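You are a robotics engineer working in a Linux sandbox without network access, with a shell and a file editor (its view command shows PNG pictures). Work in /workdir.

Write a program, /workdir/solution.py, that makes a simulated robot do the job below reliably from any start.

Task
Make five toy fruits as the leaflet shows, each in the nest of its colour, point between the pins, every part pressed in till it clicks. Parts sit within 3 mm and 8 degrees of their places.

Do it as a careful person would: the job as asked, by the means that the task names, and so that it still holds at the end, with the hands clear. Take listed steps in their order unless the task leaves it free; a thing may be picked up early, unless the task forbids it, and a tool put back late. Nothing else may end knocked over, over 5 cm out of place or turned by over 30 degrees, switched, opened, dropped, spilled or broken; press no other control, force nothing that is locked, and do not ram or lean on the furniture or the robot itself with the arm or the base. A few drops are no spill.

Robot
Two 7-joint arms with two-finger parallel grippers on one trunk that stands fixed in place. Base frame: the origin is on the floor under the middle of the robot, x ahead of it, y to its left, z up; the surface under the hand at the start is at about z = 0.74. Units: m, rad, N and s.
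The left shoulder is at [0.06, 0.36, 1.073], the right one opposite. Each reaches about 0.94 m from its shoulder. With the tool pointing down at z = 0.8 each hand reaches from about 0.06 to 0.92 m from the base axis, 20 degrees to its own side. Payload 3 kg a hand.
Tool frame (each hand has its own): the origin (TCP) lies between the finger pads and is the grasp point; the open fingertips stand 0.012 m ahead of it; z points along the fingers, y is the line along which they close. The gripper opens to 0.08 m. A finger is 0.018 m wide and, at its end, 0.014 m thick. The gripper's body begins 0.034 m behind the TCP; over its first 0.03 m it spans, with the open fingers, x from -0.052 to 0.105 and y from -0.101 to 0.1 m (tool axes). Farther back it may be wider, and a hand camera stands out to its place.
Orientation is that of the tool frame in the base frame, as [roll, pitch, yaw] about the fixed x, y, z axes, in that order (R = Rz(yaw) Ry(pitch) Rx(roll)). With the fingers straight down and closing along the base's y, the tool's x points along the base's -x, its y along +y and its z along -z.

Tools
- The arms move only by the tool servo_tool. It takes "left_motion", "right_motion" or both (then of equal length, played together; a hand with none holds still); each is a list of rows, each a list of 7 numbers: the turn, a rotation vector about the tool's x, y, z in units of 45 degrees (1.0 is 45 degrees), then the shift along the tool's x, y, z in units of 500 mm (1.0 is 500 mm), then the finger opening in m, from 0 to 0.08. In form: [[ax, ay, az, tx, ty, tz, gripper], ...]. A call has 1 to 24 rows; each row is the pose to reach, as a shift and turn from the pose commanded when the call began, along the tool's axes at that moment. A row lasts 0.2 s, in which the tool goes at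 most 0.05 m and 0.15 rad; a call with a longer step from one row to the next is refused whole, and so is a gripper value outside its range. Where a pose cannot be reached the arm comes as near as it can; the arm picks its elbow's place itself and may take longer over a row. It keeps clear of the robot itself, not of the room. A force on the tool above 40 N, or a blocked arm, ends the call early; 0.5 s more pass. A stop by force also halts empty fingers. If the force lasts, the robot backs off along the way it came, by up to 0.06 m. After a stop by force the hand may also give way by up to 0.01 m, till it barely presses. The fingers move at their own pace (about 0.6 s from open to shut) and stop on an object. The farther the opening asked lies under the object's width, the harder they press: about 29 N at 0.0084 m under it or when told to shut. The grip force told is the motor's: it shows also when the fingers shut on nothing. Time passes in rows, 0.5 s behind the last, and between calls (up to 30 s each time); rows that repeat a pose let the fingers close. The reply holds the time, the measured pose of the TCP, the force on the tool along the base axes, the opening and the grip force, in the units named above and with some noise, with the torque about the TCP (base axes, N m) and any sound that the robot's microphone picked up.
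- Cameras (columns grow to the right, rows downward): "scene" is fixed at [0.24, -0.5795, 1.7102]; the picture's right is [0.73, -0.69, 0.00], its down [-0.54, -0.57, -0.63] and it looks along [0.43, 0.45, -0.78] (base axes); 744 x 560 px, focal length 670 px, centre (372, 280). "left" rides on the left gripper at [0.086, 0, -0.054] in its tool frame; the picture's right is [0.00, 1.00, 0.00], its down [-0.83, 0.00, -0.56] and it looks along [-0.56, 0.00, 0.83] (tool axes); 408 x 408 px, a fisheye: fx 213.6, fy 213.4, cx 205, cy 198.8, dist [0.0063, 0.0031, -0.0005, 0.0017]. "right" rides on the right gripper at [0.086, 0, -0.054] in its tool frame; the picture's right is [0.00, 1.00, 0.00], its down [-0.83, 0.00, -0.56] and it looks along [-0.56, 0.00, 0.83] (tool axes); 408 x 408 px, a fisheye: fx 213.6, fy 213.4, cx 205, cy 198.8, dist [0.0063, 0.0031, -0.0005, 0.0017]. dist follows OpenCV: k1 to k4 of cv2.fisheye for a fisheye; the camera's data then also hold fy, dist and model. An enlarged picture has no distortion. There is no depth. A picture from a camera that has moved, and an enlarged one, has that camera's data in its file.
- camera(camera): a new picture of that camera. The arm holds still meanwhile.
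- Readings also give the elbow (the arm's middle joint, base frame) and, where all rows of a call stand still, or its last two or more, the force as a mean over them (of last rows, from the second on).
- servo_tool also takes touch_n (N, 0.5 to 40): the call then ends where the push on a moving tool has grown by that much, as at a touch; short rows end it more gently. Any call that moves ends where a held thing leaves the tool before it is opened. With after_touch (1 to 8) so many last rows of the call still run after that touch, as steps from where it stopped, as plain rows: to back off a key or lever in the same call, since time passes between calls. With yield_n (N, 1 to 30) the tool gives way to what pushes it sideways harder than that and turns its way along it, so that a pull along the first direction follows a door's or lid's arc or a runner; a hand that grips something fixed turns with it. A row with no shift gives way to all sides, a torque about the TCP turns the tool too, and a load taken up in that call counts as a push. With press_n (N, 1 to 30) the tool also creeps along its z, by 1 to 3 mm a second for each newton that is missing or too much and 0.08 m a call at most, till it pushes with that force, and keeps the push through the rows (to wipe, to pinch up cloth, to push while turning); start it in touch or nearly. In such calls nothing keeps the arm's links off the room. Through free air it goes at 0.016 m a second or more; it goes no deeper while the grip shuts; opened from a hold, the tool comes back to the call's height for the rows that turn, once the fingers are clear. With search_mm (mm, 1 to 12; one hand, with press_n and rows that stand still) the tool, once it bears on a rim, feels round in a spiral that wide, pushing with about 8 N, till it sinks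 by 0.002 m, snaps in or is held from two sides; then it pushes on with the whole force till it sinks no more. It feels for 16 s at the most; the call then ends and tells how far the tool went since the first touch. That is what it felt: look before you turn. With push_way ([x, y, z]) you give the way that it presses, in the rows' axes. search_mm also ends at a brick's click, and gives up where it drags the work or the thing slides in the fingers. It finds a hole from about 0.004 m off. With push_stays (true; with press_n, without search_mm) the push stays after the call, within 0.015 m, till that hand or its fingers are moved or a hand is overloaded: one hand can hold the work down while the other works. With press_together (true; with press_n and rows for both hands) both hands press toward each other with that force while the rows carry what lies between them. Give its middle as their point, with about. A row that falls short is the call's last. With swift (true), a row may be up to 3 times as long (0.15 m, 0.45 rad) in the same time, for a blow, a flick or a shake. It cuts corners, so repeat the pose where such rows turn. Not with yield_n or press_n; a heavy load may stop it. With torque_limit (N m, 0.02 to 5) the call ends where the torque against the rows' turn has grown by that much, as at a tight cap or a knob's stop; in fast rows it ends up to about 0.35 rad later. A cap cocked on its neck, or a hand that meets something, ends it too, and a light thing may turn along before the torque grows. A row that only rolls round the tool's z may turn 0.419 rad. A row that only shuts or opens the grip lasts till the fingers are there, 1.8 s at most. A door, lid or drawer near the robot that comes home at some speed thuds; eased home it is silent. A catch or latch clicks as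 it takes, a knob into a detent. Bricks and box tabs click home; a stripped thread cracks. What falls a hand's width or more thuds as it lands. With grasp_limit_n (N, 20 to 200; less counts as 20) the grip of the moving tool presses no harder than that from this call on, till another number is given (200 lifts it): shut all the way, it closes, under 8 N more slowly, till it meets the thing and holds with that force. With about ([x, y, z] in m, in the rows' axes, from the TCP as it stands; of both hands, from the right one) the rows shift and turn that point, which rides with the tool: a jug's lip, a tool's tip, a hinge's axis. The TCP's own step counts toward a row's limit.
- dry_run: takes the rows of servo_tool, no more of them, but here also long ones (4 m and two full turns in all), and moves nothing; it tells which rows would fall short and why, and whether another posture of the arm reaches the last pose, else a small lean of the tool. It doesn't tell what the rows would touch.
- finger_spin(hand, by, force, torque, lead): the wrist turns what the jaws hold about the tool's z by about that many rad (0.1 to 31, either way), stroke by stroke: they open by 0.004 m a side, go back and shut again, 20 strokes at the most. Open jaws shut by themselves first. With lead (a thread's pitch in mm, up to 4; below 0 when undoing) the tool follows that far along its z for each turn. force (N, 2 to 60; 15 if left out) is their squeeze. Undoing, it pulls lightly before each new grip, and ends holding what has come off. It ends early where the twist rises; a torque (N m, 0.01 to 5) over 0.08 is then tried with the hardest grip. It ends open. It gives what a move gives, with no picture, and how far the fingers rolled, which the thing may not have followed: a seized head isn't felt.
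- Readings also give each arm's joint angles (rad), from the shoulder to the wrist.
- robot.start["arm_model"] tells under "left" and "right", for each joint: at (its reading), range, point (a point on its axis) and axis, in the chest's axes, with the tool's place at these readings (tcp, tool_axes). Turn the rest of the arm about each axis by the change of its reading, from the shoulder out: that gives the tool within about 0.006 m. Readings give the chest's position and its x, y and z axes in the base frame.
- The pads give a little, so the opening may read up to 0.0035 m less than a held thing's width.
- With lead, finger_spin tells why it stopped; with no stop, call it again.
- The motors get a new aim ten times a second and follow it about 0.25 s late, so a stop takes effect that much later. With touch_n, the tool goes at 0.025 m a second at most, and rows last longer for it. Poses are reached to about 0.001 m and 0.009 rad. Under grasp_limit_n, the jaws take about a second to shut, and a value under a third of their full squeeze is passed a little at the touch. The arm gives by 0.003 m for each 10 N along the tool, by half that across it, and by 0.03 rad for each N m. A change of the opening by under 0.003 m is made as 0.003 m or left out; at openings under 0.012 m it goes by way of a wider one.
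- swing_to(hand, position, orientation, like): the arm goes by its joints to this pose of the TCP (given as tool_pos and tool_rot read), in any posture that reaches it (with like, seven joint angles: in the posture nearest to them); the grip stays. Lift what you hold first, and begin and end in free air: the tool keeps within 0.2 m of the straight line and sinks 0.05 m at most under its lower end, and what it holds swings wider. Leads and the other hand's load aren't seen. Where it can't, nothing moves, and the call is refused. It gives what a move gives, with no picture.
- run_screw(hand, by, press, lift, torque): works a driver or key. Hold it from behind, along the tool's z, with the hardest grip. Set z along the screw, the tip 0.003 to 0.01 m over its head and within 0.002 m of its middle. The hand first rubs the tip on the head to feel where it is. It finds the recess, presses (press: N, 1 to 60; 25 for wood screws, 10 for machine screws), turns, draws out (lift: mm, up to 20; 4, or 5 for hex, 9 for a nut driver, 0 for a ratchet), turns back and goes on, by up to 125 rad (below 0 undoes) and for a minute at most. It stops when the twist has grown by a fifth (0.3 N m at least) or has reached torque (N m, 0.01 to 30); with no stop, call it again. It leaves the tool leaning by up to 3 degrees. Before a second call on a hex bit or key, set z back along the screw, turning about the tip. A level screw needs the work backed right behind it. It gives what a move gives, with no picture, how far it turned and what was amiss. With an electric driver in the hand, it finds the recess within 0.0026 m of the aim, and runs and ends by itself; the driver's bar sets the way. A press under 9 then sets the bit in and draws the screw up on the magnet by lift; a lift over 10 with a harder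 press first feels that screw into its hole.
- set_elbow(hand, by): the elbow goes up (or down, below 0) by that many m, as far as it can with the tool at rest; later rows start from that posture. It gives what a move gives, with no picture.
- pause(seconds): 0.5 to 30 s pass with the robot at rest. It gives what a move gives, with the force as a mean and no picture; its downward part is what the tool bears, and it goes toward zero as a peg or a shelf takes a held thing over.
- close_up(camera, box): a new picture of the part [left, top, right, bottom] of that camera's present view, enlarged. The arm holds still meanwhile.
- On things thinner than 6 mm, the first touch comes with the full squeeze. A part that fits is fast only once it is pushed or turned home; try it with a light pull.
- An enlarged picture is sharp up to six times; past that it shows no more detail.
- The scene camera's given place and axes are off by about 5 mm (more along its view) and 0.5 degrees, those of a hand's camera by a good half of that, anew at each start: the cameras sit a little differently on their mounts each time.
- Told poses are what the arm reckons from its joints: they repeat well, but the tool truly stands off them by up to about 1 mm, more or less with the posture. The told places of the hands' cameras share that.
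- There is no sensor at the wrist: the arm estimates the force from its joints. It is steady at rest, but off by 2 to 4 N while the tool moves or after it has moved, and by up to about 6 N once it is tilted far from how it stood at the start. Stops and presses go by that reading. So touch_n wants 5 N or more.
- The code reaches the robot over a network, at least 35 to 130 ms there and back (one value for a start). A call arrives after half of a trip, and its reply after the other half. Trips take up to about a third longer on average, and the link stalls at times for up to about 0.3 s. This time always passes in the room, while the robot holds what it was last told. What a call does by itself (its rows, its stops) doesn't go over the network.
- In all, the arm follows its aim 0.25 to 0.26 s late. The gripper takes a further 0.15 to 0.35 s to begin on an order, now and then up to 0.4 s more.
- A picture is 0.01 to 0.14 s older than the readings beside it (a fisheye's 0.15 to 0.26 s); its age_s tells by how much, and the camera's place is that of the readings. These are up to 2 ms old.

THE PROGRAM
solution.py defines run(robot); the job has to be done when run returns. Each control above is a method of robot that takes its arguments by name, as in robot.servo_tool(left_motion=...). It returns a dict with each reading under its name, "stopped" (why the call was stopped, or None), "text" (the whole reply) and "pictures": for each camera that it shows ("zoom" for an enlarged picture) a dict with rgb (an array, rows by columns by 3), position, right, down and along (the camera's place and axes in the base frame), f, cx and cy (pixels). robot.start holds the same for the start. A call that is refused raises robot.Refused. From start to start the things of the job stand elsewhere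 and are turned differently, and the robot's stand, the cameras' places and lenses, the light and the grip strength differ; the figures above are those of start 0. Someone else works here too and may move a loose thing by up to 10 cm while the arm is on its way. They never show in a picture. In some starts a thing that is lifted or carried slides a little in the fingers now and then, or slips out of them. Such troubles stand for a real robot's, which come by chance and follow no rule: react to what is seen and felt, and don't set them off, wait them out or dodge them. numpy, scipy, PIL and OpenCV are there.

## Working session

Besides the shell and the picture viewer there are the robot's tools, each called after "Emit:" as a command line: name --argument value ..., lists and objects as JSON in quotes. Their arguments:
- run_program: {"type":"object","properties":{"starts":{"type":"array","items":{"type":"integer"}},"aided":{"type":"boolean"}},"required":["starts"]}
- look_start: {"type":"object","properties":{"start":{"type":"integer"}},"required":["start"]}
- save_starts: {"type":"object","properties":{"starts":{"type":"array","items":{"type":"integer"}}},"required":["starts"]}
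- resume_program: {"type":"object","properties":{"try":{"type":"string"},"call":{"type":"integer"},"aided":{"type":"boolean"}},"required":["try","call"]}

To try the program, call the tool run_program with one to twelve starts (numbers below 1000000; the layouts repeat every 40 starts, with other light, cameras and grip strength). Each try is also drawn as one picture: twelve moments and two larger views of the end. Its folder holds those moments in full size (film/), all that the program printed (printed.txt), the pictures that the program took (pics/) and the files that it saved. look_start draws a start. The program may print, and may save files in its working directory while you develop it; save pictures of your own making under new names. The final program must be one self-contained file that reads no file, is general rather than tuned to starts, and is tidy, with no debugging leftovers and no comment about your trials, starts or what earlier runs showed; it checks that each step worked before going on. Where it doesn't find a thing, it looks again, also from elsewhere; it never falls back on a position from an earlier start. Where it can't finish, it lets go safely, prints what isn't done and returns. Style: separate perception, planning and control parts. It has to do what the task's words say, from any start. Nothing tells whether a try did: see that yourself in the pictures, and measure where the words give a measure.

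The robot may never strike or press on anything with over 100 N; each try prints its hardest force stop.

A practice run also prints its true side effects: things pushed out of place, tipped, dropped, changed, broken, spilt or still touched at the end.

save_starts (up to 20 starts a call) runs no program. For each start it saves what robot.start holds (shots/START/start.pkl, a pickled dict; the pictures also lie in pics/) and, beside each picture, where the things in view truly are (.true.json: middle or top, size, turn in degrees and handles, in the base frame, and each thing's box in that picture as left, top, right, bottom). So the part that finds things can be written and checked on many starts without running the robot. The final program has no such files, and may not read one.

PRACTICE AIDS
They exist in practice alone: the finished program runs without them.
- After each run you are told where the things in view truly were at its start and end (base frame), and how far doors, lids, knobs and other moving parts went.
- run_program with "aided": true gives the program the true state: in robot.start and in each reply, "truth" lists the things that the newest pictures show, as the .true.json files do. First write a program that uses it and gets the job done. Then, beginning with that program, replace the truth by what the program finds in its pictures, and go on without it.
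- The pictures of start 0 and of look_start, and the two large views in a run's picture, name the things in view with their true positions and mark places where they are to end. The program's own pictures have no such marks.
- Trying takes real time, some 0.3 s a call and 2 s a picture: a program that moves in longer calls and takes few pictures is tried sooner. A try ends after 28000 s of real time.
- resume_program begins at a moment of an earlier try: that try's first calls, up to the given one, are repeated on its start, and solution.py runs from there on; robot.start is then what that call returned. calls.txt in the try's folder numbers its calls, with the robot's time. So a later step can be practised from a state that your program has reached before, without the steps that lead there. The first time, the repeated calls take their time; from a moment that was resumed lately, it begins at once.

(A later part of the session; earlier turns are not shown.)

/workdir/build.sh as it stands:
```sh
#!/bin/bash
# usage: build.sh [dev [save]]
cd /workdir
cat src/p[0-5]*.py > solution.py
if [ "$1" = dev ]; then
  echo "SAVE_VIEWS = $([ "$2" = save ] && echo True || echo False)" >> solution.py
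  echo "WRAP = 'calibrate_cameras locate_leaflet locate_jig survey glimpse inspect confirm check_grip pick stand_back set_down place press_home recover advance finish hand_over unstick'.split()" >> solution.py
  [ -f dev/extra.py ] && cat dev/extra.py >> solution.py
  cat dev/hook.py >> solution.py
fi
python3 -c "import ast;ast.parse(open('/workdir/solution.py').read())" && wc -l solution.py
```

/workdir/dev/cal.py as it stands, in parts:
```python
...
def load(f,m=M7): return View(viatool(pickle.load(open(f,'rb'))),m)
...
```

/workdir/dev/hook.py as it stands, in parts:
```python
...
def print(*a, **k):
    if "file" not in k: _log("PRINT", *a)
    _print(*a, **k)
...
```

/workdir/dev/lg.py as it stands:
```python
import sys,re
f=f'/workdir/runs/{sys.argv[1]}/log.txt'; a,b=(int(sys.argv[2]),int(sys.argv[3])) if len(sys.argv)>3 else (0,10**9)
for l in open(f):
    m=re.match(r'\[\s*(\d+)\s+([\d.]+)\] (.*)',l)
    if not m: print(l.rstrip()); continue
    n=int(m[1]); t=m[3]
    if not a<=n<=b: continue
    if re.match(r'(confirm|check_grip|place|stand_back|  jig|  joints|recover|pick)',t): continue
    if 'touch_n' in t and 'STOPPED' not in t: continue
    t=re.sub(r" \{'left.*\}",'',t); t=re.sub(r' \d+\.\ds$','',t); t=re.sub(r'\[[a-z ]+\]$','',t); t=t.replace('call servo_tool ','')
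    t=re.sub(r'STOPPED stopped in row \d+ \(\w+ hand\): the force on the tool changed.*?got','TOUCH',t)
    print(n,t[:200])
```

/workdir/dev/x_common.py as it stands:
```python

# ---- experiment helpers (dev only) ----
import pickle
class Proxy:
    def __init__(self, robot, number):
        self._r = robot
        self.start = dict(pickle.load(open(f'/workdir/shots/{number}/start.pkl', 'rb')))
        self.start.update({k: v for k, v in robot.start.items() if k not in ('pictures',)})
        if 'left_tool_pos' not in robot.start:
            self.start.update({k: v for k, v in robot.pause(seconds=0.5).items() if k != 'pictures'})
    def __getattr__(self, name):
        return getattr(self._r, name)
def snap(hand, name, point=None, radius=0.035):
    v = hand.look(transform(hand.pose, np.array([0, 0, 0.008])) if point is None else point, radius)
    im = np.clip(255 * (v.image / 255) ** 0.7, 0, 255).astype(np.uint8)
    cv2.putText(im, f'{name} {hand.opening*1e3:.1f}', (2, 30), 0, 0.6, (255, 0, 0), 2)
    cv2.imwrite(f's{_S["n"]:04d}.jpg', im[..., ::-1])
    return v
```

```bash
cd /workdir && python3 dev/lg.py 048_start52 | grep -n -i -B14 -A14 "blocked" | head -90; ls runs/048_start52 | grep -v '^ov\|pkl' ; ls shots/12 shots/12/pics; cat shots/12/pics/*scene*.true.json | head -c 2500
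```

```text
186-480   find1 face green q0.87 (555.0,-128.6,735.9) h129.3 l0.6 
187-481   find1 sprig leaf q0.90 (786.5,-194.0,758.2) h-9.9 l6.0 
188-482   find1 sprig leaf q0.86 (793.2,-133.9,758.7) h0.9 l6.4 
189-483   find1 sprig leaf q0.88 (800.6,-71.4,758.6) h-4.9 l6.2 
190-484   find1 sprig leaf q0.81 (809.7,-7.3,757.3) h-13.4 l6.6 
191-485   find1 face purple q0.92 (561.8,-412.2,756.4) h-28.7 l1.4 
192-485 glimpse   
193-494   find1 face green q0.94 (554.2,-134.7,736.2) h129.9 l2.9 
194-494 inspect green back shell 
195-503   find3 back green q0.77 (552.5,-130.6,739.9) h129.4 l178.3 
196-503 PLAN green back shell at (552.5,-130.6,739.9) h129.4 l178.3: left DEEP_HOLD az-42 p-180  -> other hand cost 146
197-506   find1 back green q0.97 (553.6,-130.8,738.7) h129.0 l177.8 
198-513   grip d[ 0.9  0.4 14.1] r[ 0.2 -0.1 42. ] 0.0326
199-513 hand_over left
200:518    {} STOPPED stopped in row 12 (right hand): the arm was blocked; the commanded pose is now the measured one [] [2.7, -2.8, 1.1] [0.4864, -0.2355, 0.9322] 0.0461
201:518 PRINT Trouble: the right arm stopped in row 12 (right hand): the arm was blocked; the commanded pose is now the measured one
202-519    call pause {'seconds': 1.5}  [] [2.6, -2.5, 1.8] [0.4863, -0.2353, 0.9322] 0.0461
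203:520    {} STOPPED stopped in row 2 (right hand): the arm was blocked; the commanded pose is now the measured one [] [2.0, -3.4, 2.0] [0.4853, -0.2333, 0.935] 0.0461
204:520 PRINT While recovering: the right arm stopped in row 2 (right hand): the arm was blocked; the commanded pose is now the measured one
205-521    call pause {'seconds': 1.5}  [] [2.0, -3.4, 1.9] [0.4853, -0.2333, 0.935] 0.0461
206:522    {} STOPPED stopped in row 2 (right hand): the arm was blocked; the commanded pose is now the measured one [] [3.1, -2.6, 2.0] [0.4851, -0.2328, 0.9371] 0.0461
207:522 PRINT While recovering: the right arm stopped in row 2 (right hand): the arm was blocked; the commanded pose is now the measured one
208-523    call pause {'seconds': 1.5}  [] [2.9, -2.7, 2.0] [0.4851, -0.2328, 0.9371] 0.0461
209:524    {} STOPPED stopped in row 2 (right hand): the arm was blocked (forearm on something outside); the commanded pose is now the measured one [] [3.0, -3.2, 1.1] [0.4855, -0.2329, 0.9383] 0.0461
210:524 PRINT While recovering: the right arm stopped in row 2 (right hand): the arm was blocked (forearm on something outside); the commanded pose is now the measured one
211-525    {}  ['heard: thud'] [-0.4, -1.5, 0.6] [0.529, 0.0137, 0.8889] 0.0396
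212-525 advance back green
213-525 survey 
214-525 glimpse   
215-538   find1 face red q0.90 (527.6,-355.9,758.6) h29.5 l10.8 
216-539   find1 face yellow q0.99 (657.8,-339.9,760.9) h55.5 l0.9 
217-540   find1 face green q0.90 (622.0,-390.3,759.8) h35.4 l1.8 
218-541   find1 face green q0.81 (531.2,85.2,740.1) h-143.0 l0.7 
219-542   find1 sprig leaf q0.88 (786.2,-193.9,758.4) h-9.9 l5.9 
220-543   find1 sprig leaf q0.85 (793.2,-133.8,758.5) h0.8 l6.5 
221-544   find1 sprig leaf q0.88 (800.2,-71.4,758.7) h-4.9 l6.3 
222-545   find1 sprig leaf q0.82 (810.4,-6.3,756.4) h-13.4 l6.8 
223-546   find1 face purple q0.91 (561.8,-412.1,756.9) h-28.7 l1.1 
224-546 glimpse   
calls.txt
film
film.png
log.txt
pics
printed.txt
solution.py
shots/12:
pics
start.pkl

shots/12/pics:
000_left.json
000_left.png
000_left.true.json
000_right.json
000_right.png
000_right.true.json
000_scene.json
000_scene.png
000_scene.true.json
{"time_s": 0.0, "things": [{"name": "orange back shell", "centre": [0.716, 0.326, 0.752], "size": [0.034, 0.04, 0.017], "yaw": -79.0, "tilt": 0, "foot_top_z": [0.744, 0.761], "box": [146, 318, 168, 341]}, {"name": "dark leaf sprig", "centre": [0.813, 0.052, 0.758], "size": [0.04, 0.028, 0.006], "yaw": -93.0, "tilt": 6, "foot_top_z": [0.754, 0.763], "box": [293, 212, 317, 231]}, {"name": "orange face shell", "centre": [0.59, -0.334, 0.768], "size": [0.034, 0.04, 0.017], "yaw": -89.0, "tilt": 0, "foot_top_z": [0.76, 0.776], "box": [563, 257, 585, 280]}, {"name": "yellow back shell", "centre": [0.817, 0.233, 0.752], "size": [0.034, 0.04, 0.017], "yaw": -119.0, "tilt": 0, "foot_top_z": [0.744, 0.761], "box": [185, 241, 206, 265]}, {"name": "dark leaf sprig", "centre": [0.806, -0.008, 0.758], "size": [0.04, 0.028, 0.006], "yaw": -104.0, "tilt": 6, "foot_top_z": [0.754, 0.763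], "box": [328, 205, 352, 222]}, {"name": "yellow face shell", "centre": [0.659, -0.337, 0.768], "size": [0.034, 0.04, 0.017], "yaw": -34.0, "tilt": 0, "foot_top_z": [0.76, 0.776], "box": [546, 220, 570, 240]}, {"name": "red back shell", "centre": [0.706, 0.267, 0.752], "size": [0.034, 0.04, 0.017], "yaw": -34.0, "tilt": 0, "foot_top_z": [0.744, 0.761], "box": [182, 312, 207, 334]}, {"name": "dark leaf sprig", "centre": [0.798, -0.071, 0.758], "size": [0.04, 0.028, 0.006], "yaw": -95.0, "tilt": 6, "foot_top_z": [0.754, 0.763], "box": [366, 197, 390, 215]}, {"name": "red face shell", "centre": [0.529, -0.354, 0.768], "size": [0.034, 0.04, 0.017], "yaw": -59.0, "tilt": 0, "foot_top_z": [0.76, 0.776], "box": [589, 290, 612, 311]}, {"name": "purple back shell", "centre": [0.821, 0.298, 0.752], "size": [0.034, 0.04, 0.017], "yaw": 56.0, "tilt": 0, "foot_top_z": [0.744, 0.761], "box": [146, 251, 168, 274]}, {"name": "dark leaf sprig", "centre": [0.791, -0.134, 0.758], "size": [0.04, 0.028, 0.006], "yaw": -89.0, "tilt": 6, "foot_top_z": [0.754, 0.763], "box": [404, 189, 428, 209]}, {"name": "purple face shell", "centre": [0.563, -0.412, 0.768], "size": [0.034, 0.04, 0.017], "yaw": -119.0, "tilt": 0, "foot_top_z": [0.76, 0.776], "box": [613, 257, 635, 280]}, {"name": "green back shell", "centre": [0.765, 0.277, 0.752], "size": [0.034, 0.04, 0.017], "yaw": -164.0, "tilt": 0, "foot_top_z": [0.744, 0.761], "box": [165, 281, 189, 302]}, {"name": "dark leaf sprig", "centre": [0.784, -0.194, 0.758], "size": [0.04, 0.028, 0.006], "yaw": -100.0, "tilt": 6, "foot_top_z": [0.754, 0.763], "box": [438, 182, 462
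```

```bash
cd /workdir && python3 - <<'E'
import cv2,glob,numpy as np
ims=[]
for k in range(20):
    f=glob.glob(f'shots/{k}/pics/*scene.png')[0]
    im=cv2.imread(f); im=cv2.resize(im,(372,280),interpolation=cv2.INTER_AREA); cv2.putText(im,str(k),(5,20),0,0.7,(0,0,255),2); ims.append(im)
m=np.vstack([np.hstack(ims[i:i+5]) for i in range(0,20,5)]); cv2.imwrite('/tmp/m.png',m)
E
```

```text
(no output)
```

View /tmp/m.png

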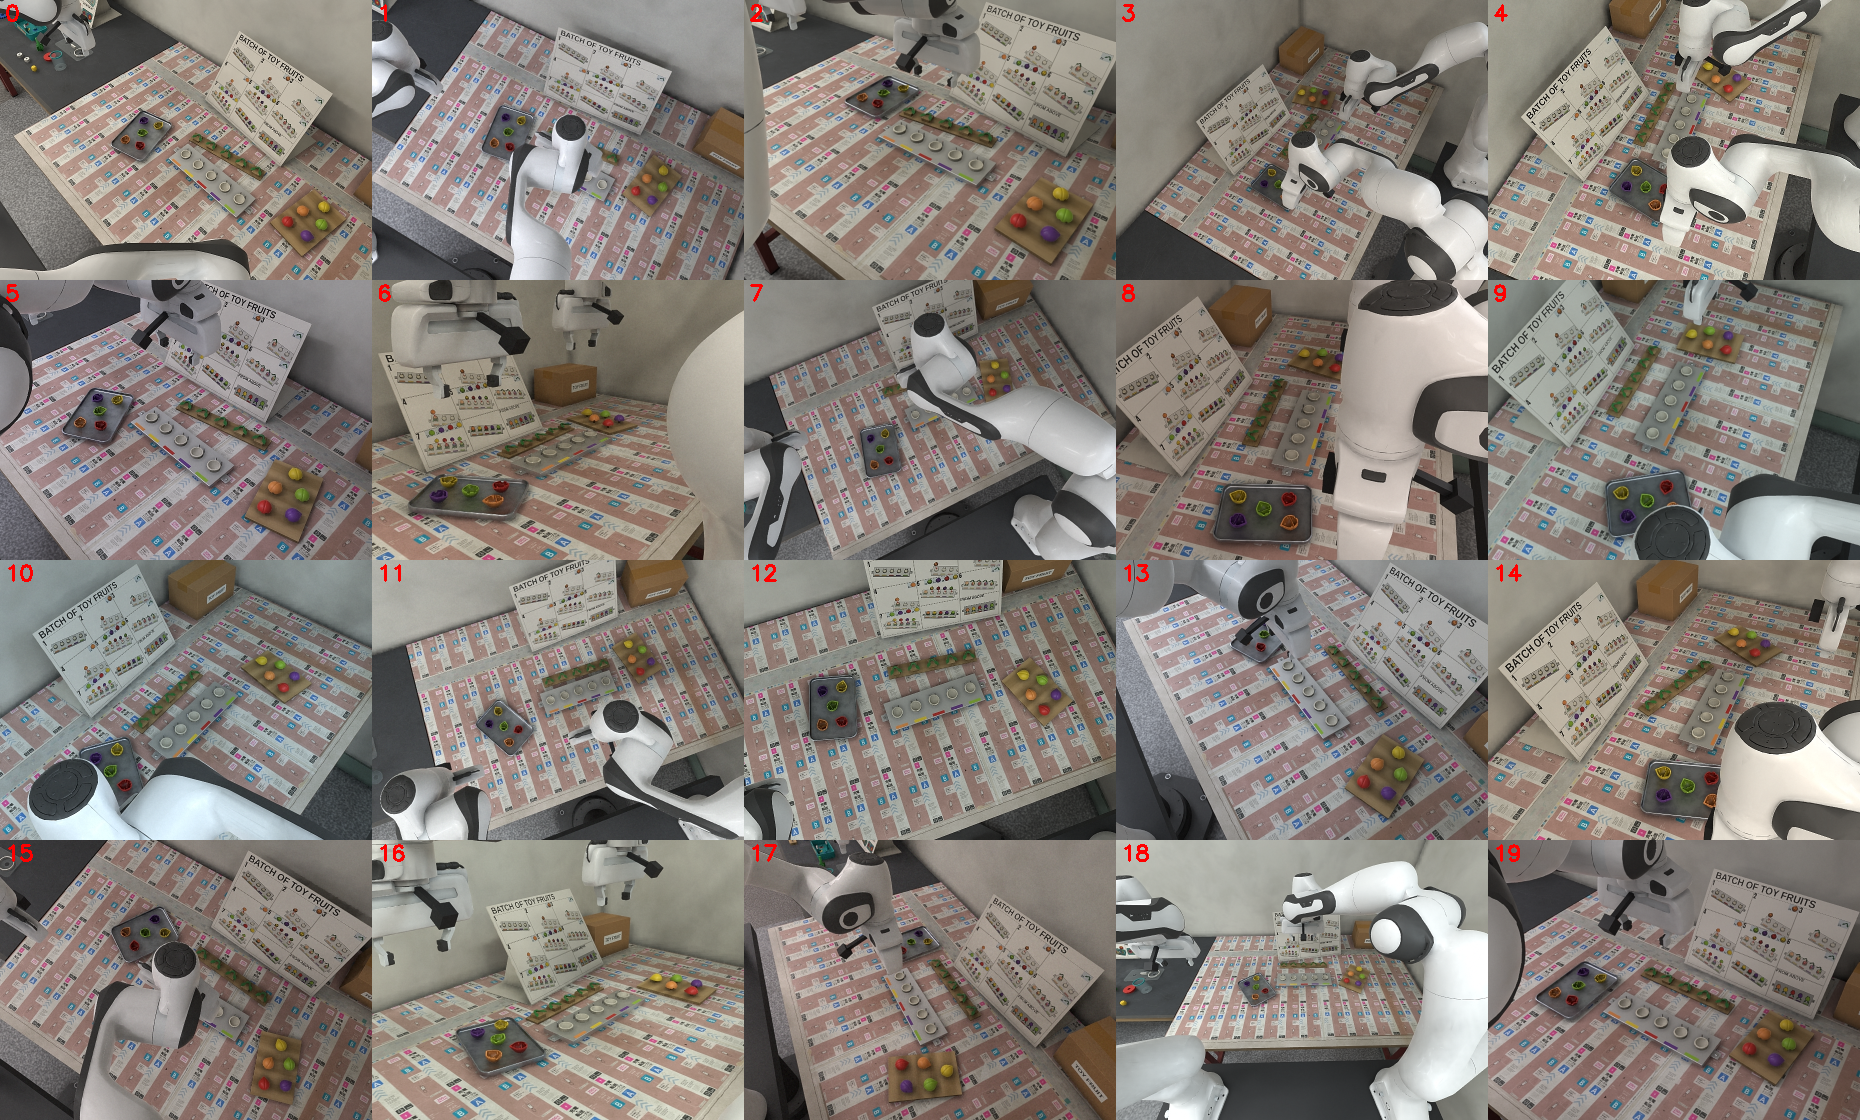

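```bash
cd /workdir && sed -n '510,527p' runs/048_start52/calls.txt | cut -c1-400; ls runs/048_start52/film; ls runs/048_start52/pics | sed -n '1,6p'; python3 - <<'E'
import pickle
s=pickle.load(open('/workdir/shots/12/start.pkl','rb'))
print({k:v for k,v in s.items() if k not in('pictures','text')})
E
```

```text
510 780.6 s servo_tool
511 785.2 s servo_tool
512 786.6 s servo_tool
513 788.0 s servo_tool
514 789.8 s servo_tool
515 793.7 s servo_tool
516 797.4 s servo_tool
517 799.2 s servo_tool
518 802.2 s servo_tool
519 804.4 s pause
520 805.2 s servo_tool
521 807.2 s pause
522 808.1 s servo_tool
523 810.1 s pause
524 811.0 s servo_tool
525 812.5 s servo_tool
526 816.4 s servo_tool
527 820.2 s servo_tool
00_0s.png
01_58s.png
02_103s.png
03_168s.png
04_235s.png
05_361s.png
06_499s.png
07_734s.png
08_863s.png
09_1069s.png
10_1255s.png
11_1530s.png
000_left.json
000_left.png
000_right.json
000_right.png
000_scene.json
000_scene.png
{'stopped': None, 'time_s': 0.0, 'left_tool_pos': [0.5185, 0.4684, 1.0307], 'left_tool_rot': [-3.141, 0.0, -3.142], 'left_wrist_force': [0.0, 0.0, 0.0], 'left_torque': [0.0, 0.0, 0.0], 'left_opening': 0.08, 'left_grip_force': 0.1, 'left_joint angles': [-0.253, -0.18, 0.019, 2.384, 0.005, 0.937, -0.236], 'left_elbow': [0.0843, 0.365, 1.399], 'right_tool_pos': [0.4371, -0.5445, 1.0627], 'right_tool_rot': [3.142, 0.0, -3.142], 'right_wrist_force': [0.0, 0.0, 0.0], 'right_torque': [0.0, 0.0, 0.0], 'right_opening': 0.08, 'right_grip_force': 0.0, 'right_joint angles': [-0.459, -0.377, 0.003, 2.491, 0.002, 1.03, -0.457], 'right_elbow': [0.0251, -0.3421, 1.3971], 'chest position': [0.0001, -0.0, 1.073], 'chest axes': [[1.0, 0.0, 0.0], [0.0, 1.0, 0.0], [0.0, 0.0, 1.0]], 'arm_model': {'left': {'at': [-0.25272, -0.17942, 0.0199, 2.38429, 0.00454, 0.93672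, -0.23562], 'range': [[-2.86234, 2.86234], [-1.72788, 1.72788], [-2.86234, 2.86234], [0.10472, 3.03687], [-2.86234, 2.86234], [-0.57596, 3.12414], [-3.64774, 2.07694]], 'point': [[0.06, 0.36, 0.0], [0.06, 0.36, 0.0], [0.0054, 0.3459, 0.3109], [0.0844, 0.3646, 0.3256], [0.4328, 0.4479, 0.1646], [0.4328, 0.4479, 0.1646], [0.5184, 0.4685, 0.0576]], 'axis': [[0.0, 0.0, -1.0], [-0.25, 0.9682, 0.0], [0.1727, 0.0446, -0.984], [-0.231, 0.9729, 0.0036], [-0.7833, -0.1881, 0.5925], [-0.2336, 0.9723, 0.0], [0.0001, 0.0001, 1.0]], 'slides': [False, False, False, False, False, False, False], 'tcp': [0.5184, 0.4685, -0.0424], 'tool_axes': [[-1.0, -0.0002, 0.0001], [-0.0002, 1.0, -0.0001], [-0.0001, -0.0001, -1.0]]}, 'right': {'at': [-0.45885, -0.37717, 0.00384, 2.48971, 0.00157, 1.0294, -0.4564], 'range': [[-2.86234, 2.86234], [-1.72788, 1.72788], [-2.86234, 2.86234], [0.10472, 3.03687], [-2.86234, 2.86234], [-0.57596, 3.12414], [-3.64774, 2.07694]], 'point': [[0.06, -0.36, 0.0], [0.06, -0.36, 0.0], [-0.0444, -0.3084, 0.2938], [0.0246, -0.3421, 0.3242], [0.3582, -0.5057, 0.1968], [0.3582, -0.5057, 0.1968], [0.4372, -0.5444, 0.0898]], 'axis': [[0.0, 0.0, 1.0], [0.4429, 0.8966, 0.0], [-0.3302, 0.1631, 0.9297], [0.4397, 0.8982, -0.0014], [0.7692, -0.3774, -0.5157], [0.4404, 0.8978, 0.0], [-0.0003, 0.0001, -1.0]], 'slides': [False, False, False, False, False, False, False], 'tcp': [0.4371, -0.5444, -0.0102], 'tool_axes': [[-1.0, -0.0004, 0.0003], [-0.0004, 1.0, 0.0001], [-0.0003, 0.0001, -1.0]]}}}
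```

```bash
cd /workdir && cat dev/x_common.py > dev/extra.py && cat >> dev/extra.py <<'E'

def run(robot):
    r = robot.pause(seconds=0.5)
    for k in ('right_tool_pos', 'right_tool_rot', 'right_joint angles', 'right_elbow', 'left_tool_pos', 'left_tool_rot', 'left_joint angles', 'left_elbow'):
        print(k, r[k])
    robot.camera(camera='scene'); robot.camera(camera='left'); robot.camera(camera='right')
E
./build.sh dev
```

```text
1861 solution.py
```

Emit:
resume_program --try "048_start52" --call 518

```text
start 52: the program ran to its end; ended at 804 s after 4 calls; force stops 0; side effects: fruit back green is still touched; picture: runs/049_start52/film.png
truly, at the start (base frame, m): orange back shell middle [0.716, 0.326, 0.752], turned -79.0 degrees; dark leaf sprig middle [0.813, 0.051, 0.758], turned -93.0 degrees; orange face shell middle [0.59, -0.334, 0.768], turned -89.0 degrees; yellow back shell middle [0.817, 0.233, 0.752], turned -119.0 degrees; dark leaf sprig middle [0.806, -0.009, 0.758], turned -104.0 degrees; yellow face shell middle [0.659, -0.337, 0.768], turned -34.0 degrees; red back shell middle [0.706, 0.266, 0.752], turned -34.0 degrees; dark leaf sprig middle [0.798, -0.071, 0.758], turned -95.0 degrees; red face shell middle [0.529, -0.354, 0.768], turned -59.0 degrees; purple back shell middle [0.821, 0.297, 0.752], turned 56.0 degrees; dark leaf sprig middle [0.791, -0.134, 0.758], turned -89.0 degrees; purple face shell middle [0.563, -0.412, 0.768], turned -119.0 degrees; green back shell middle [0.765, 0.277, 0.752], turned -164.0 degrees; dark leaf sprig middle [0.784, -0.194, 0.758], turned -100.0 degrees; green face shell middle [0.623, -0.388, 0.768], turned -54.0 degrees; sprig rest middle [0.798,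 -0.071, 0.748], turned -97.0 degrees
truly, at the end (base frame, m): orange face shell middle [0.678, 0.09, 0.78], turned -92.0 degrees; yellow back shell middle [0.678, 0.028, 0.762], turned -91.0 degrees; dark leaf sprig middle [0.806, -0.009, 0.758], turned -104.0 degrees; yellow face shell middle [0.659, -0.337, 0.768], turned -34.0 degrees; red back shell middle [0.678, -0.034, 0.762], turned -87.0 degrees; dark leaf sprig middle [0.798, -0.071, 0.758], turned -95.0 degrees; red face shell middle [0.529, -0.354, 0.768], turned -59.0 degrees; purple back shell middle [0.678, -0.096, 0.762], turned -90.0 degrees; dark leaf sprig middle [0.791, -0.134, 0.758], turned -89.0 degrees; purple face shell middle [0.563, -0.412, 0.768], turned -119.0 degrees; green back shell middle [0.527, 0.01, 0.893], turned 2.0 degrees; dark leaf sprig middle [0.784, -0.194, 0.758], turned -100.0 degrees; green face shell middle [0.623, -0.388, 0.768], turned -54.0 degrees; peg board middle [0.595, -0.363, 0.756], turned -69.0 degrees; sprig rest middle [0.798, -0.071, 0.748], turned -97.0 degrees; small steel tray middle [0.762, 0.28, 0.747], turned -14.0 degrees
right_tool_pos [0.4863, -0.2354, 0.9323]
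right_tool_rot [2.208, 0.025, -3.135]
right_joint angles [1.566, -0.833, -1.628, 2.639, 0.209, 0.515, -0.267]
right_elbow [0.1409, -0.597, 1.2819]
left_tool_pos [0.5291, 0.0136, 0.8889]
left_tool_rot [-1.587, -1.429, -3.126]
left_joint angles [0.471, 0.569, -0.166, 2.199, 1.911, 1.525, 0.248]
left_elbow [0.2789, 0.264, 1.296]
calls 0 time 0.0
```

```bash
cd /workdir && ls runs/049_start52/pics runs/049_start52/film; python3 - <<'E'
import cv2,glob,numpy as np
fs=sorted(glob.glob('/workdir/runs/049_start52/pics/*.png'))[-3:]
ims=[cv2.resize(cv2.imread(f),None,fx=560/cv2.imread(f).shape[0],fy=560/cv2.imread(f).shape[0]) for f in fs]
cv2.imwrite('/tmp/m.png',np.hstack(ims)); print(fs)
E
```

```text
runs/049_start52/film:
00_0s.png
01_44s.png
02_77s.png
03_116s.png
04_148s.png
05_210s.png
06_261s.png
07_361s.png
08_449s.png
09_627s.png
10_734s.png
11_804s.png

runs/049_start52/pics:
571_scene.json
571_scene.png
572_left.json
572_left.png
573_right.json
573_right.png
['/workdir/runs/049_start52/pics/571_scene.png', '/workdir/runs/049_start52/pics/572_left.png', '/workdir/runs/049_start52/pics/573_right.png']
```

View /tmp/m.png

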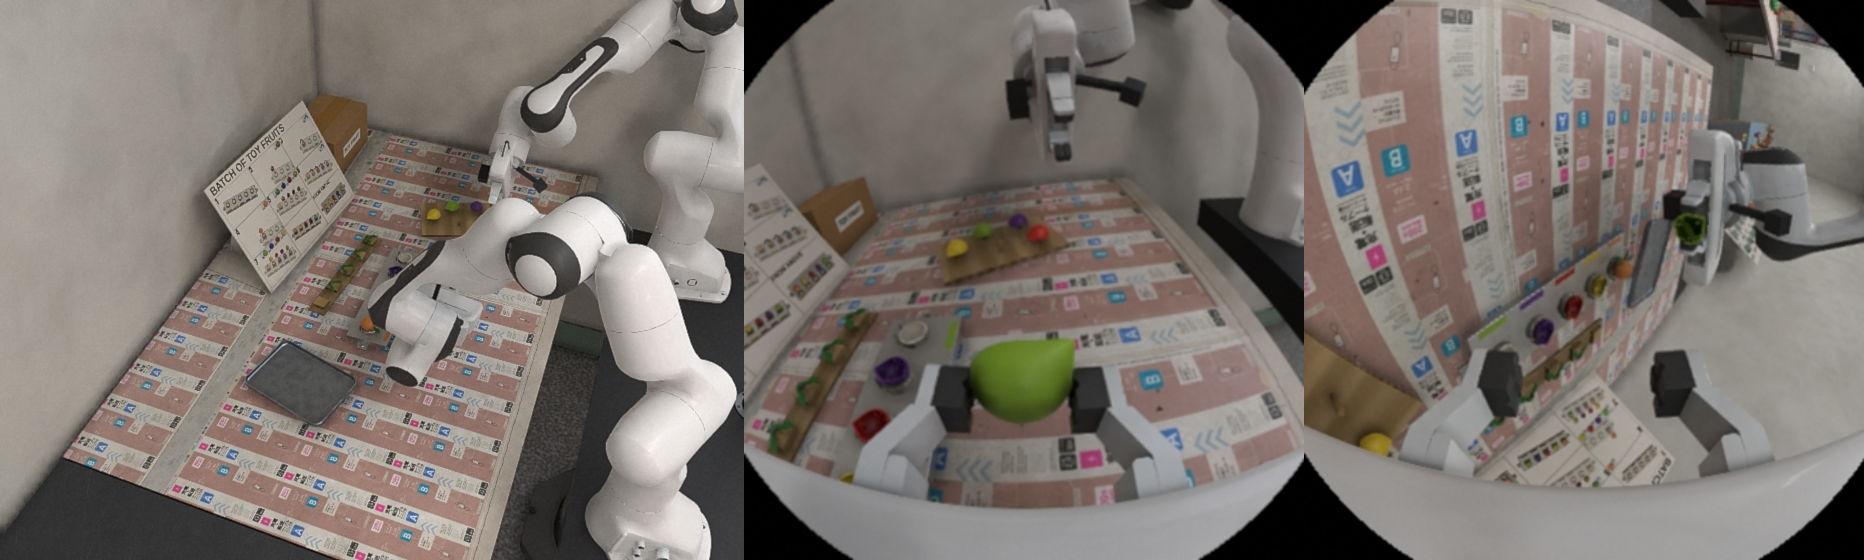

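View /workdir/runs/049_start52/film.png

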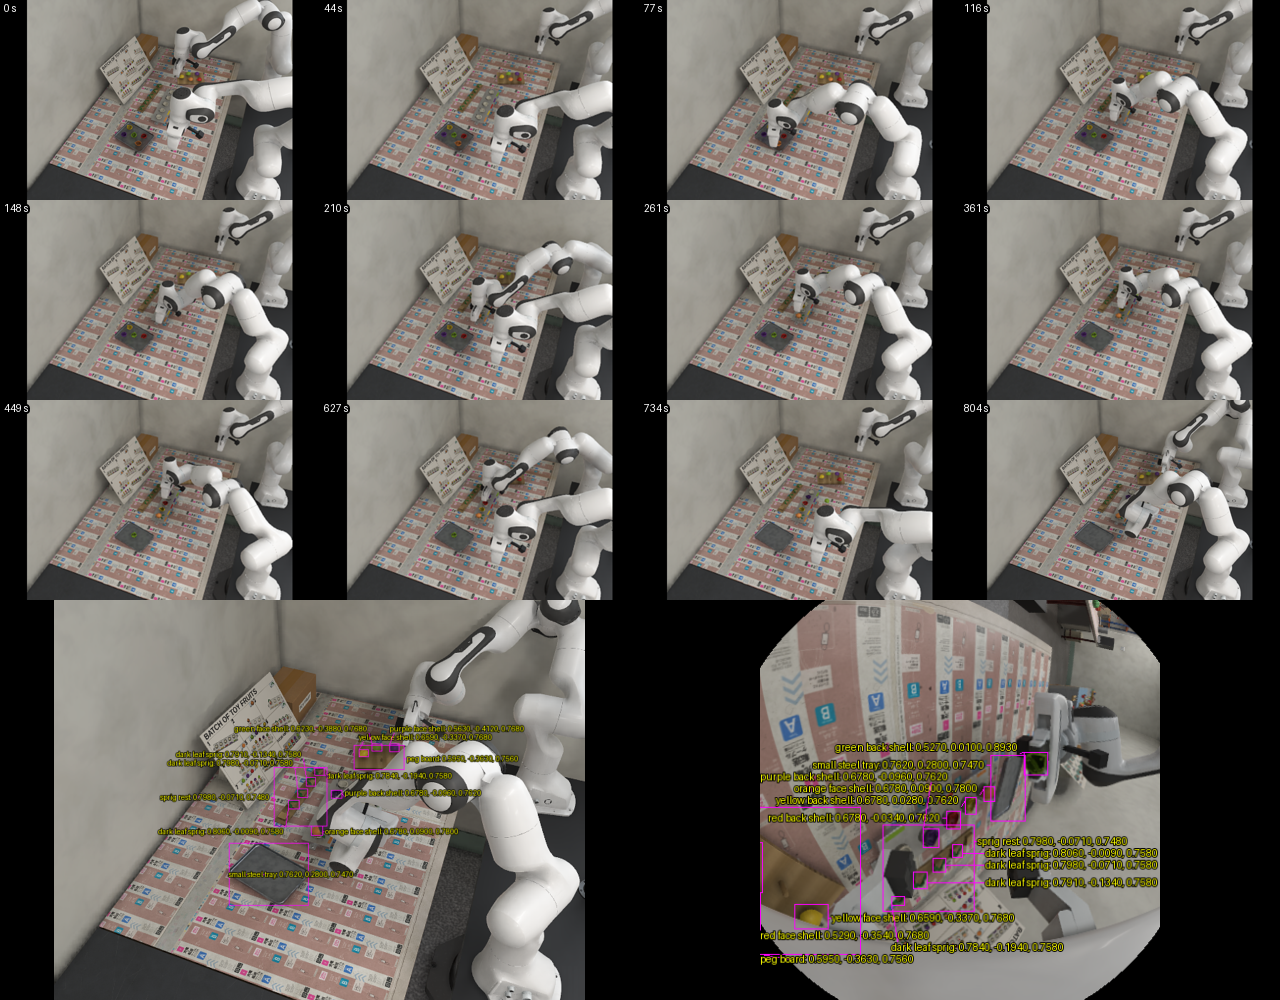

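```bash
cd /workdir && python3 - <<'E'
import json,numpy as np
c=json.load(open('runs/049_start52/pics/571_scene.json')); print(c)
def ray(u,v): return np.array(c['right'])*(u-c['cx'])/c['f']+np.array(c['down'])*(v-c['cy'])/c['f']+np.array(c['along'])
for u,v in [(372,130),(480,152),(597,178),(62,460),(228,240)]:
    r=ray(u,v); p=np.array(c['position']); print(u,v,p+r*(0.74-p[2])/r[2])
E
python3 - <<'E'
import json,glob,numpy as np
for k in range(20):
    t=json.load(open(glob.glob(f'/workdir/shots/{k}/pics/*scene.true.json')[0]))
    print(k,[(x['name'],x['centre'][:2],x['yaw']) for x in t['things'] if 'shell' not in x['name'] and 'leaf s' not in x['name']])
E
```

```text
{'position': [0.2433, 1.188, 2.0905], 'right': [-0.9353, -0.3539, 0.0], 'down': [-0.2489, 0.6579, -0.7108], 'along': [0.2515, -0.6648, -0.7034], 'f': 769.3, 'cx': 372.0, 'cy': 280.0, 'age_s': 0.059}
372 130 [ 0.96069979 -0.70831879  0.74      ]
480 152 [ 0.61629668 -0.71368817  0.74      ]
597 178 [ 0.26757735 -0.70872395  0.74      ]
62 460 [1.12864321 0.61616689 0.74      ]
228 240 [ 1.13394608 -0.09425352  0.74      ]
0 [('small steel tray', [0.676, 0.125], 15.0)]
1 [('sprig rest', [0.776, -0.173], -84.0)]
2 [('sprig rest', [0.779, -0.097], -84.0)]
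3 [('sprig rest', [0.775, -0.185], -91.0)]
4 [('sprig rest', [0.78, -0.164], -92.0)]
5 [('small steel tray', [0.579, 0.118], 30.0)]
6 [('sprig rest', [0.734, -0.157], -88.0)]
7 [('sprig rest', [0.763, -0.17], -97.0)]
8 [('small steel tray', [0.639, 0.161], 13.0)]
9 [('small steel tray', [0.651, 0.173], 33.0)]
10 [('peg board', [0.632, -0.398], -101.0)]
11 [('small steel tray', [0.634, 0.255], 31.0)]
12 [('peg board', [0.595, -0.363], -69.0)]
13 [('sprig rest', [0.84, -0.204], -92.0)]
14 [('small steel tray', [0.686, 0.104], 17.0)]
15 [('sprig rest', [0.811, -0.221], -95.0)]
16 [('sprig rest', [0.733, -0.191], -88.0)]
17 [('sprig rest', [0.781, -0.232], -90.0)]
18 [('sprig rest', [0.745, -0.034], -90.0)]
19 [('sprig rest', [0.782, -0.161], -89.0)]
```

```bash
cd /workdir && python3 - <<'E'
import cv2,glob,json,numpy as np
ims=[]
xs=np.arange(1.25,0.1,-0.004); ys=np.arange(-0.3,-1.1,-0.004)
for k in range(20):
    f=glob.glob(f'shots/{k}/pics/*scene.png')[0]; c=json.load(open(f[:-4]+'.json')); im=cv2.imread(f)
    P=np.stack(np.meshgrid(xs,ys,[0.74],indexing='ij'),-1)[:,:,0]-c['position']
    z=np.maximum(P@c['along'],1e-3); u=(P@c['right'])/z*c['f']+c['cx']; v=(P@c['down'])/z*c['f']+c['cy']
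    t=cv2.remap(im,u.astype('f4'),v.astype('f4'),1)
    for y in (-0.6,-0.7,-0.8,-0.9): 
        j=int((-0.3-y)/0.004); t[::4,j]=(0,255,255) if y!=-0.7 else (0,0,255)
    cv2.putText(t,str(k),(5,20),0,0.7,(0,0,255),2); ims.append(t[:,:190])
cv2.imwrite('/tmp/m.png',np.vstack([np.hstack(ims[i:i+10]) for i in (0,10)]))
E
python3 - <<'E'
import re,glob,ast,pickle,numpy as np
from scipy.spatial.transform import Rotation as R
s=pickle.load(open('/workdir/shots/12/start.pkl','rb'))
def fk(side,q):
    m=s['arm_model'][side]; T=np.eye(4); pts=[]
    for a,p,ax,qq in zip(m['at'],m['point'],m['axis'],q):
        pts.append((T@np.r_[p,1])[:3]+[0,0,1.073])
        r=R.from_rotvec(np.array(ax)*(qq-a)).as_matrix(); M=np.eye(4); M[:3,:3]=r; M[:3,3]=p-r@p; T=T@M
    return np.array(pts)
print(fk('right',[1.566,-0.833,-1.628,2.639,0.209,0.515,-0.267]).round(3))
for d in sorted(glob.glob('/workdir/runs/04[1-8]*')):
    ys=[]
    for l in open(d+'/log.txt'):
        if '  joints right' in l:
            q=ast.literal_eval(l[l.rindex('['):].strip()); ys.append(fk('right',q)[2:,1].min())
    print(d[-11:],len(ys),np.round(min(ys,default=0),3),end=' | ')
E
```

```text
[[ 0.06  -0.36   1.073]
 [ 0.06  -0.36   1.073]
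 [ 0.059 -0.594  1.286]
 [ 0.141 -0.597  1.282]
 [ 0.399 -0.389  1.071]
 [ 0.399 -0.389  1.071]
 [ 0.485 -0.316  0.991]]
041_start10 26 -0.432 | 041_start11 21 -0.428 | 041_start12 30 -0.388 | 041_start13 33 -0.566 | 041_start14 34 -0.55 | 041_start15 34 -0.542 | 042_start13 35 -0.567 | /042_start4 29 -0.441 | 043_start16 59 -0.523 | 043_start17 62 -0.514 | 044_start18 58 -0.472 | 044_start19 67 -0.51 | /045_start3 163 -0.525 | /045_start7 77 -0.545 | 046_start11 105 -0.558 | /046_start5 80 -0.52 | 047_start40 66 -0.547 | 047_start41 60 -0.508 | 047_start42 53 -0.492 | 047_start43 53 -0.481 | 047_start44 56 -0.442 | 047_start45 68 -0.49 | 048_start46 46 -0.448 | 048_start47 61 -0.544 | 048_start48 46 -0.5 | 048_start49 60 -0.456 | 048_start50 51 -0.433 | 048_start51 42 -0.463 | 048_start52 42 -0.417 | 
```

View /tmp/m.png

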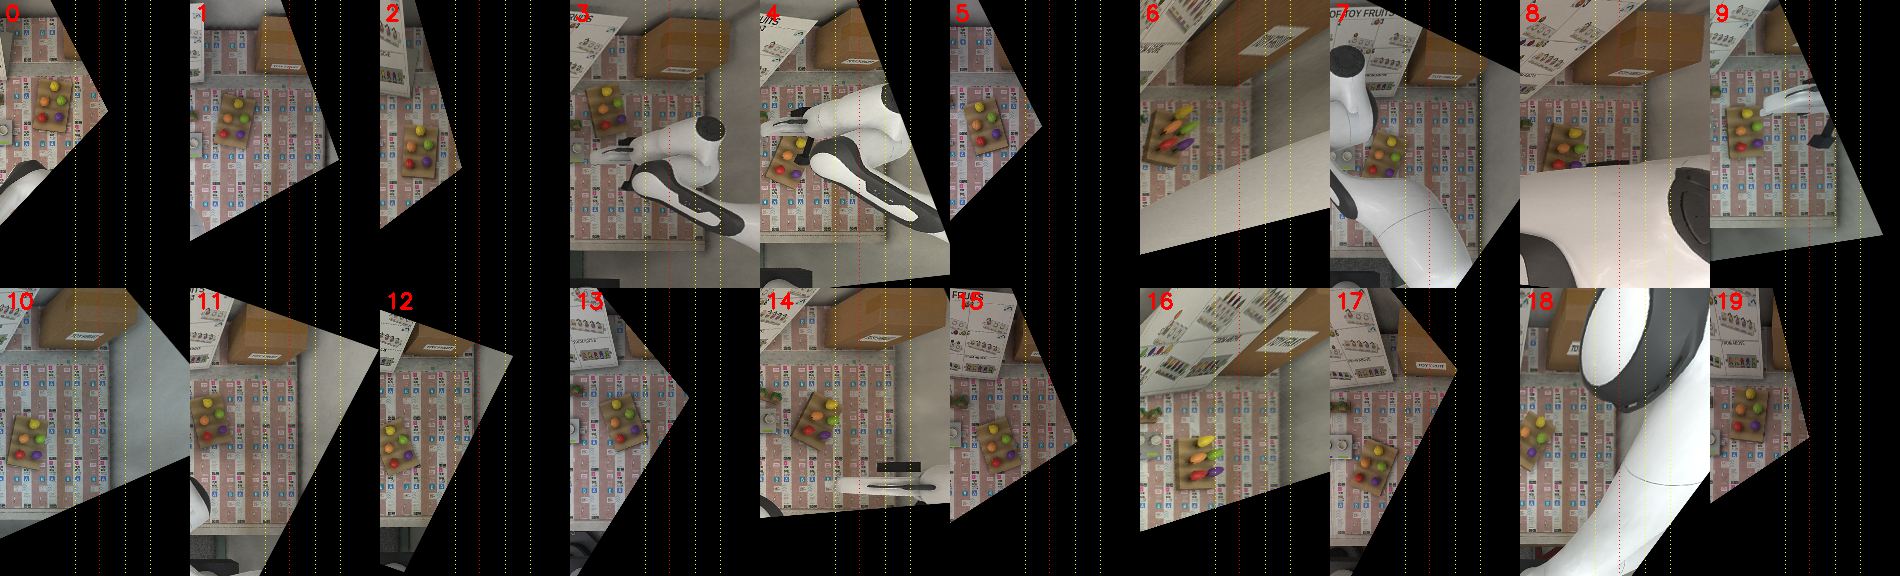

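```bash
cd /workdir && python3 dev/lg.py 048_start51 455 540 | cut -c1-170; ls runs/048_start51/pics | awk -F_ '$1>=470 && $1<=560' | grep png | tr '\n' ' '
```

```text
455   grip d[-10.   -0.1   4.5] r[ -0.1 175.    0.1] 0.0382
457   seat purple q0.99 (674.4,-146.7,769.5) h0.1 l0.0 -> (675.6,-146.0,770.2) h0.2 l0.0 
458   find1 sprig leaf q0.80 (689.2,-146.7,822.5) h0.3 l0.3 
458   find1 sprig leaf q0.87 (689.3,-146.8,822.5) h-0.3 l0.3 
458   slide d[-0.3  0.1  0.7] r[ 0.  0. -0.] 0.0382
469   find1 sprig leaf q0.91 (654.9,-146.0,773.0) h-2.0 l0.3 
469 advance sprig purple
469 press_home sprig purple
471   find1 sprig leaf q0.91 (655.0,-146.2,772.8) h-2.0 l0.8 
477    {'press_n': 16}  ['heard: snap'] [-5.4, -3.5, 15.9] [0.6592, -0.1461, 0.7866] 0.0
479 advance sprig green
479 PLAN sprig at (757.4,-228.3,758.9) h-3.9 l5.7: right LEAF_HOLD az0 p0  -> seat cost 3
482   find1 sprig leaf q0.98 (757.5,-228.5,759.0) h-4.0 l5.6 
489   grip d[-10.7  -0.4   5.1] r[  0.1 179.8   0. ] 0.0382
491   seat green q0.98 (674.7,-208.1,770.5) h-0.1 l0.0 -> (675.2,-208.5,770.7) h0.4 l0.0 
492   find1 sprig leaf q0.88 (684.6,-208.5,825.5) h0.0 l0.1 
492   find1 sprig leaf q0.79 (685.4,-208.6,825.1) h-0.1 l0.7 
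492   slide d[-0.9  0.4  1.9] r[ 0. -0. -0.] 0.0382
504   find1 sprig leaf q0.86 (655.2,-208.4,773.0) h3.8 l0.3 
504 advance sprig green
504 PLAN sprig at (655.2,-208.4,773.0) h3.8 l0.3: right LEAF_HOLD az0 p0  -> seat cost 0
506   find1 sprig leaf q0.87 (655.2,-208.5,773.3) h4.2 l0.5 
513   grip d[-10.1   0.3   5.8] r[  0.  179.8   0.1] 0.0377
515   seat green q0.98 (675.2,-208.5,770.7) h0.4 l0.0 -> (675.0,-208.4,770.8) h0.3 l0.1 
516   find1 sprig leaf q0.34 (684.9,-207.9,822.4) h-0.0 l0.1 
516   find1 sprig leaf q0.89 (684.0,-208.2,822.8) h-0.7 l4.9 
516   slide d[-1.1 -0.4 -0.9] r[-0.1  5.1 -0.7] 0.0374
528   find1 sprig leaf q0.00 (655.0,-208.5,771.8) h0.1 l0.1 
529 hand_over right
536   find1 sprig leaf q0.56 (490.1,0.1,889.2) h0.2 l89.9 
536   find1 sprig leaf q0.83 (489.5,-0.1,888.9) h-0.8 l89.7 
536   slide d[-0.8 -0.1  0.3] r[-0.1 -1.  -3.3] 0.0367
470_zoom.png 483_zoom.png 485_zoom.png 495_zoom.png 496_zoom.png 506_zoom.png 507_zoom.png 518_zoom.png 520_zoom.png 532_zoom.png 541_zoom.png 542_zoom.png 554_zoom.png 557_zoom.png 
```

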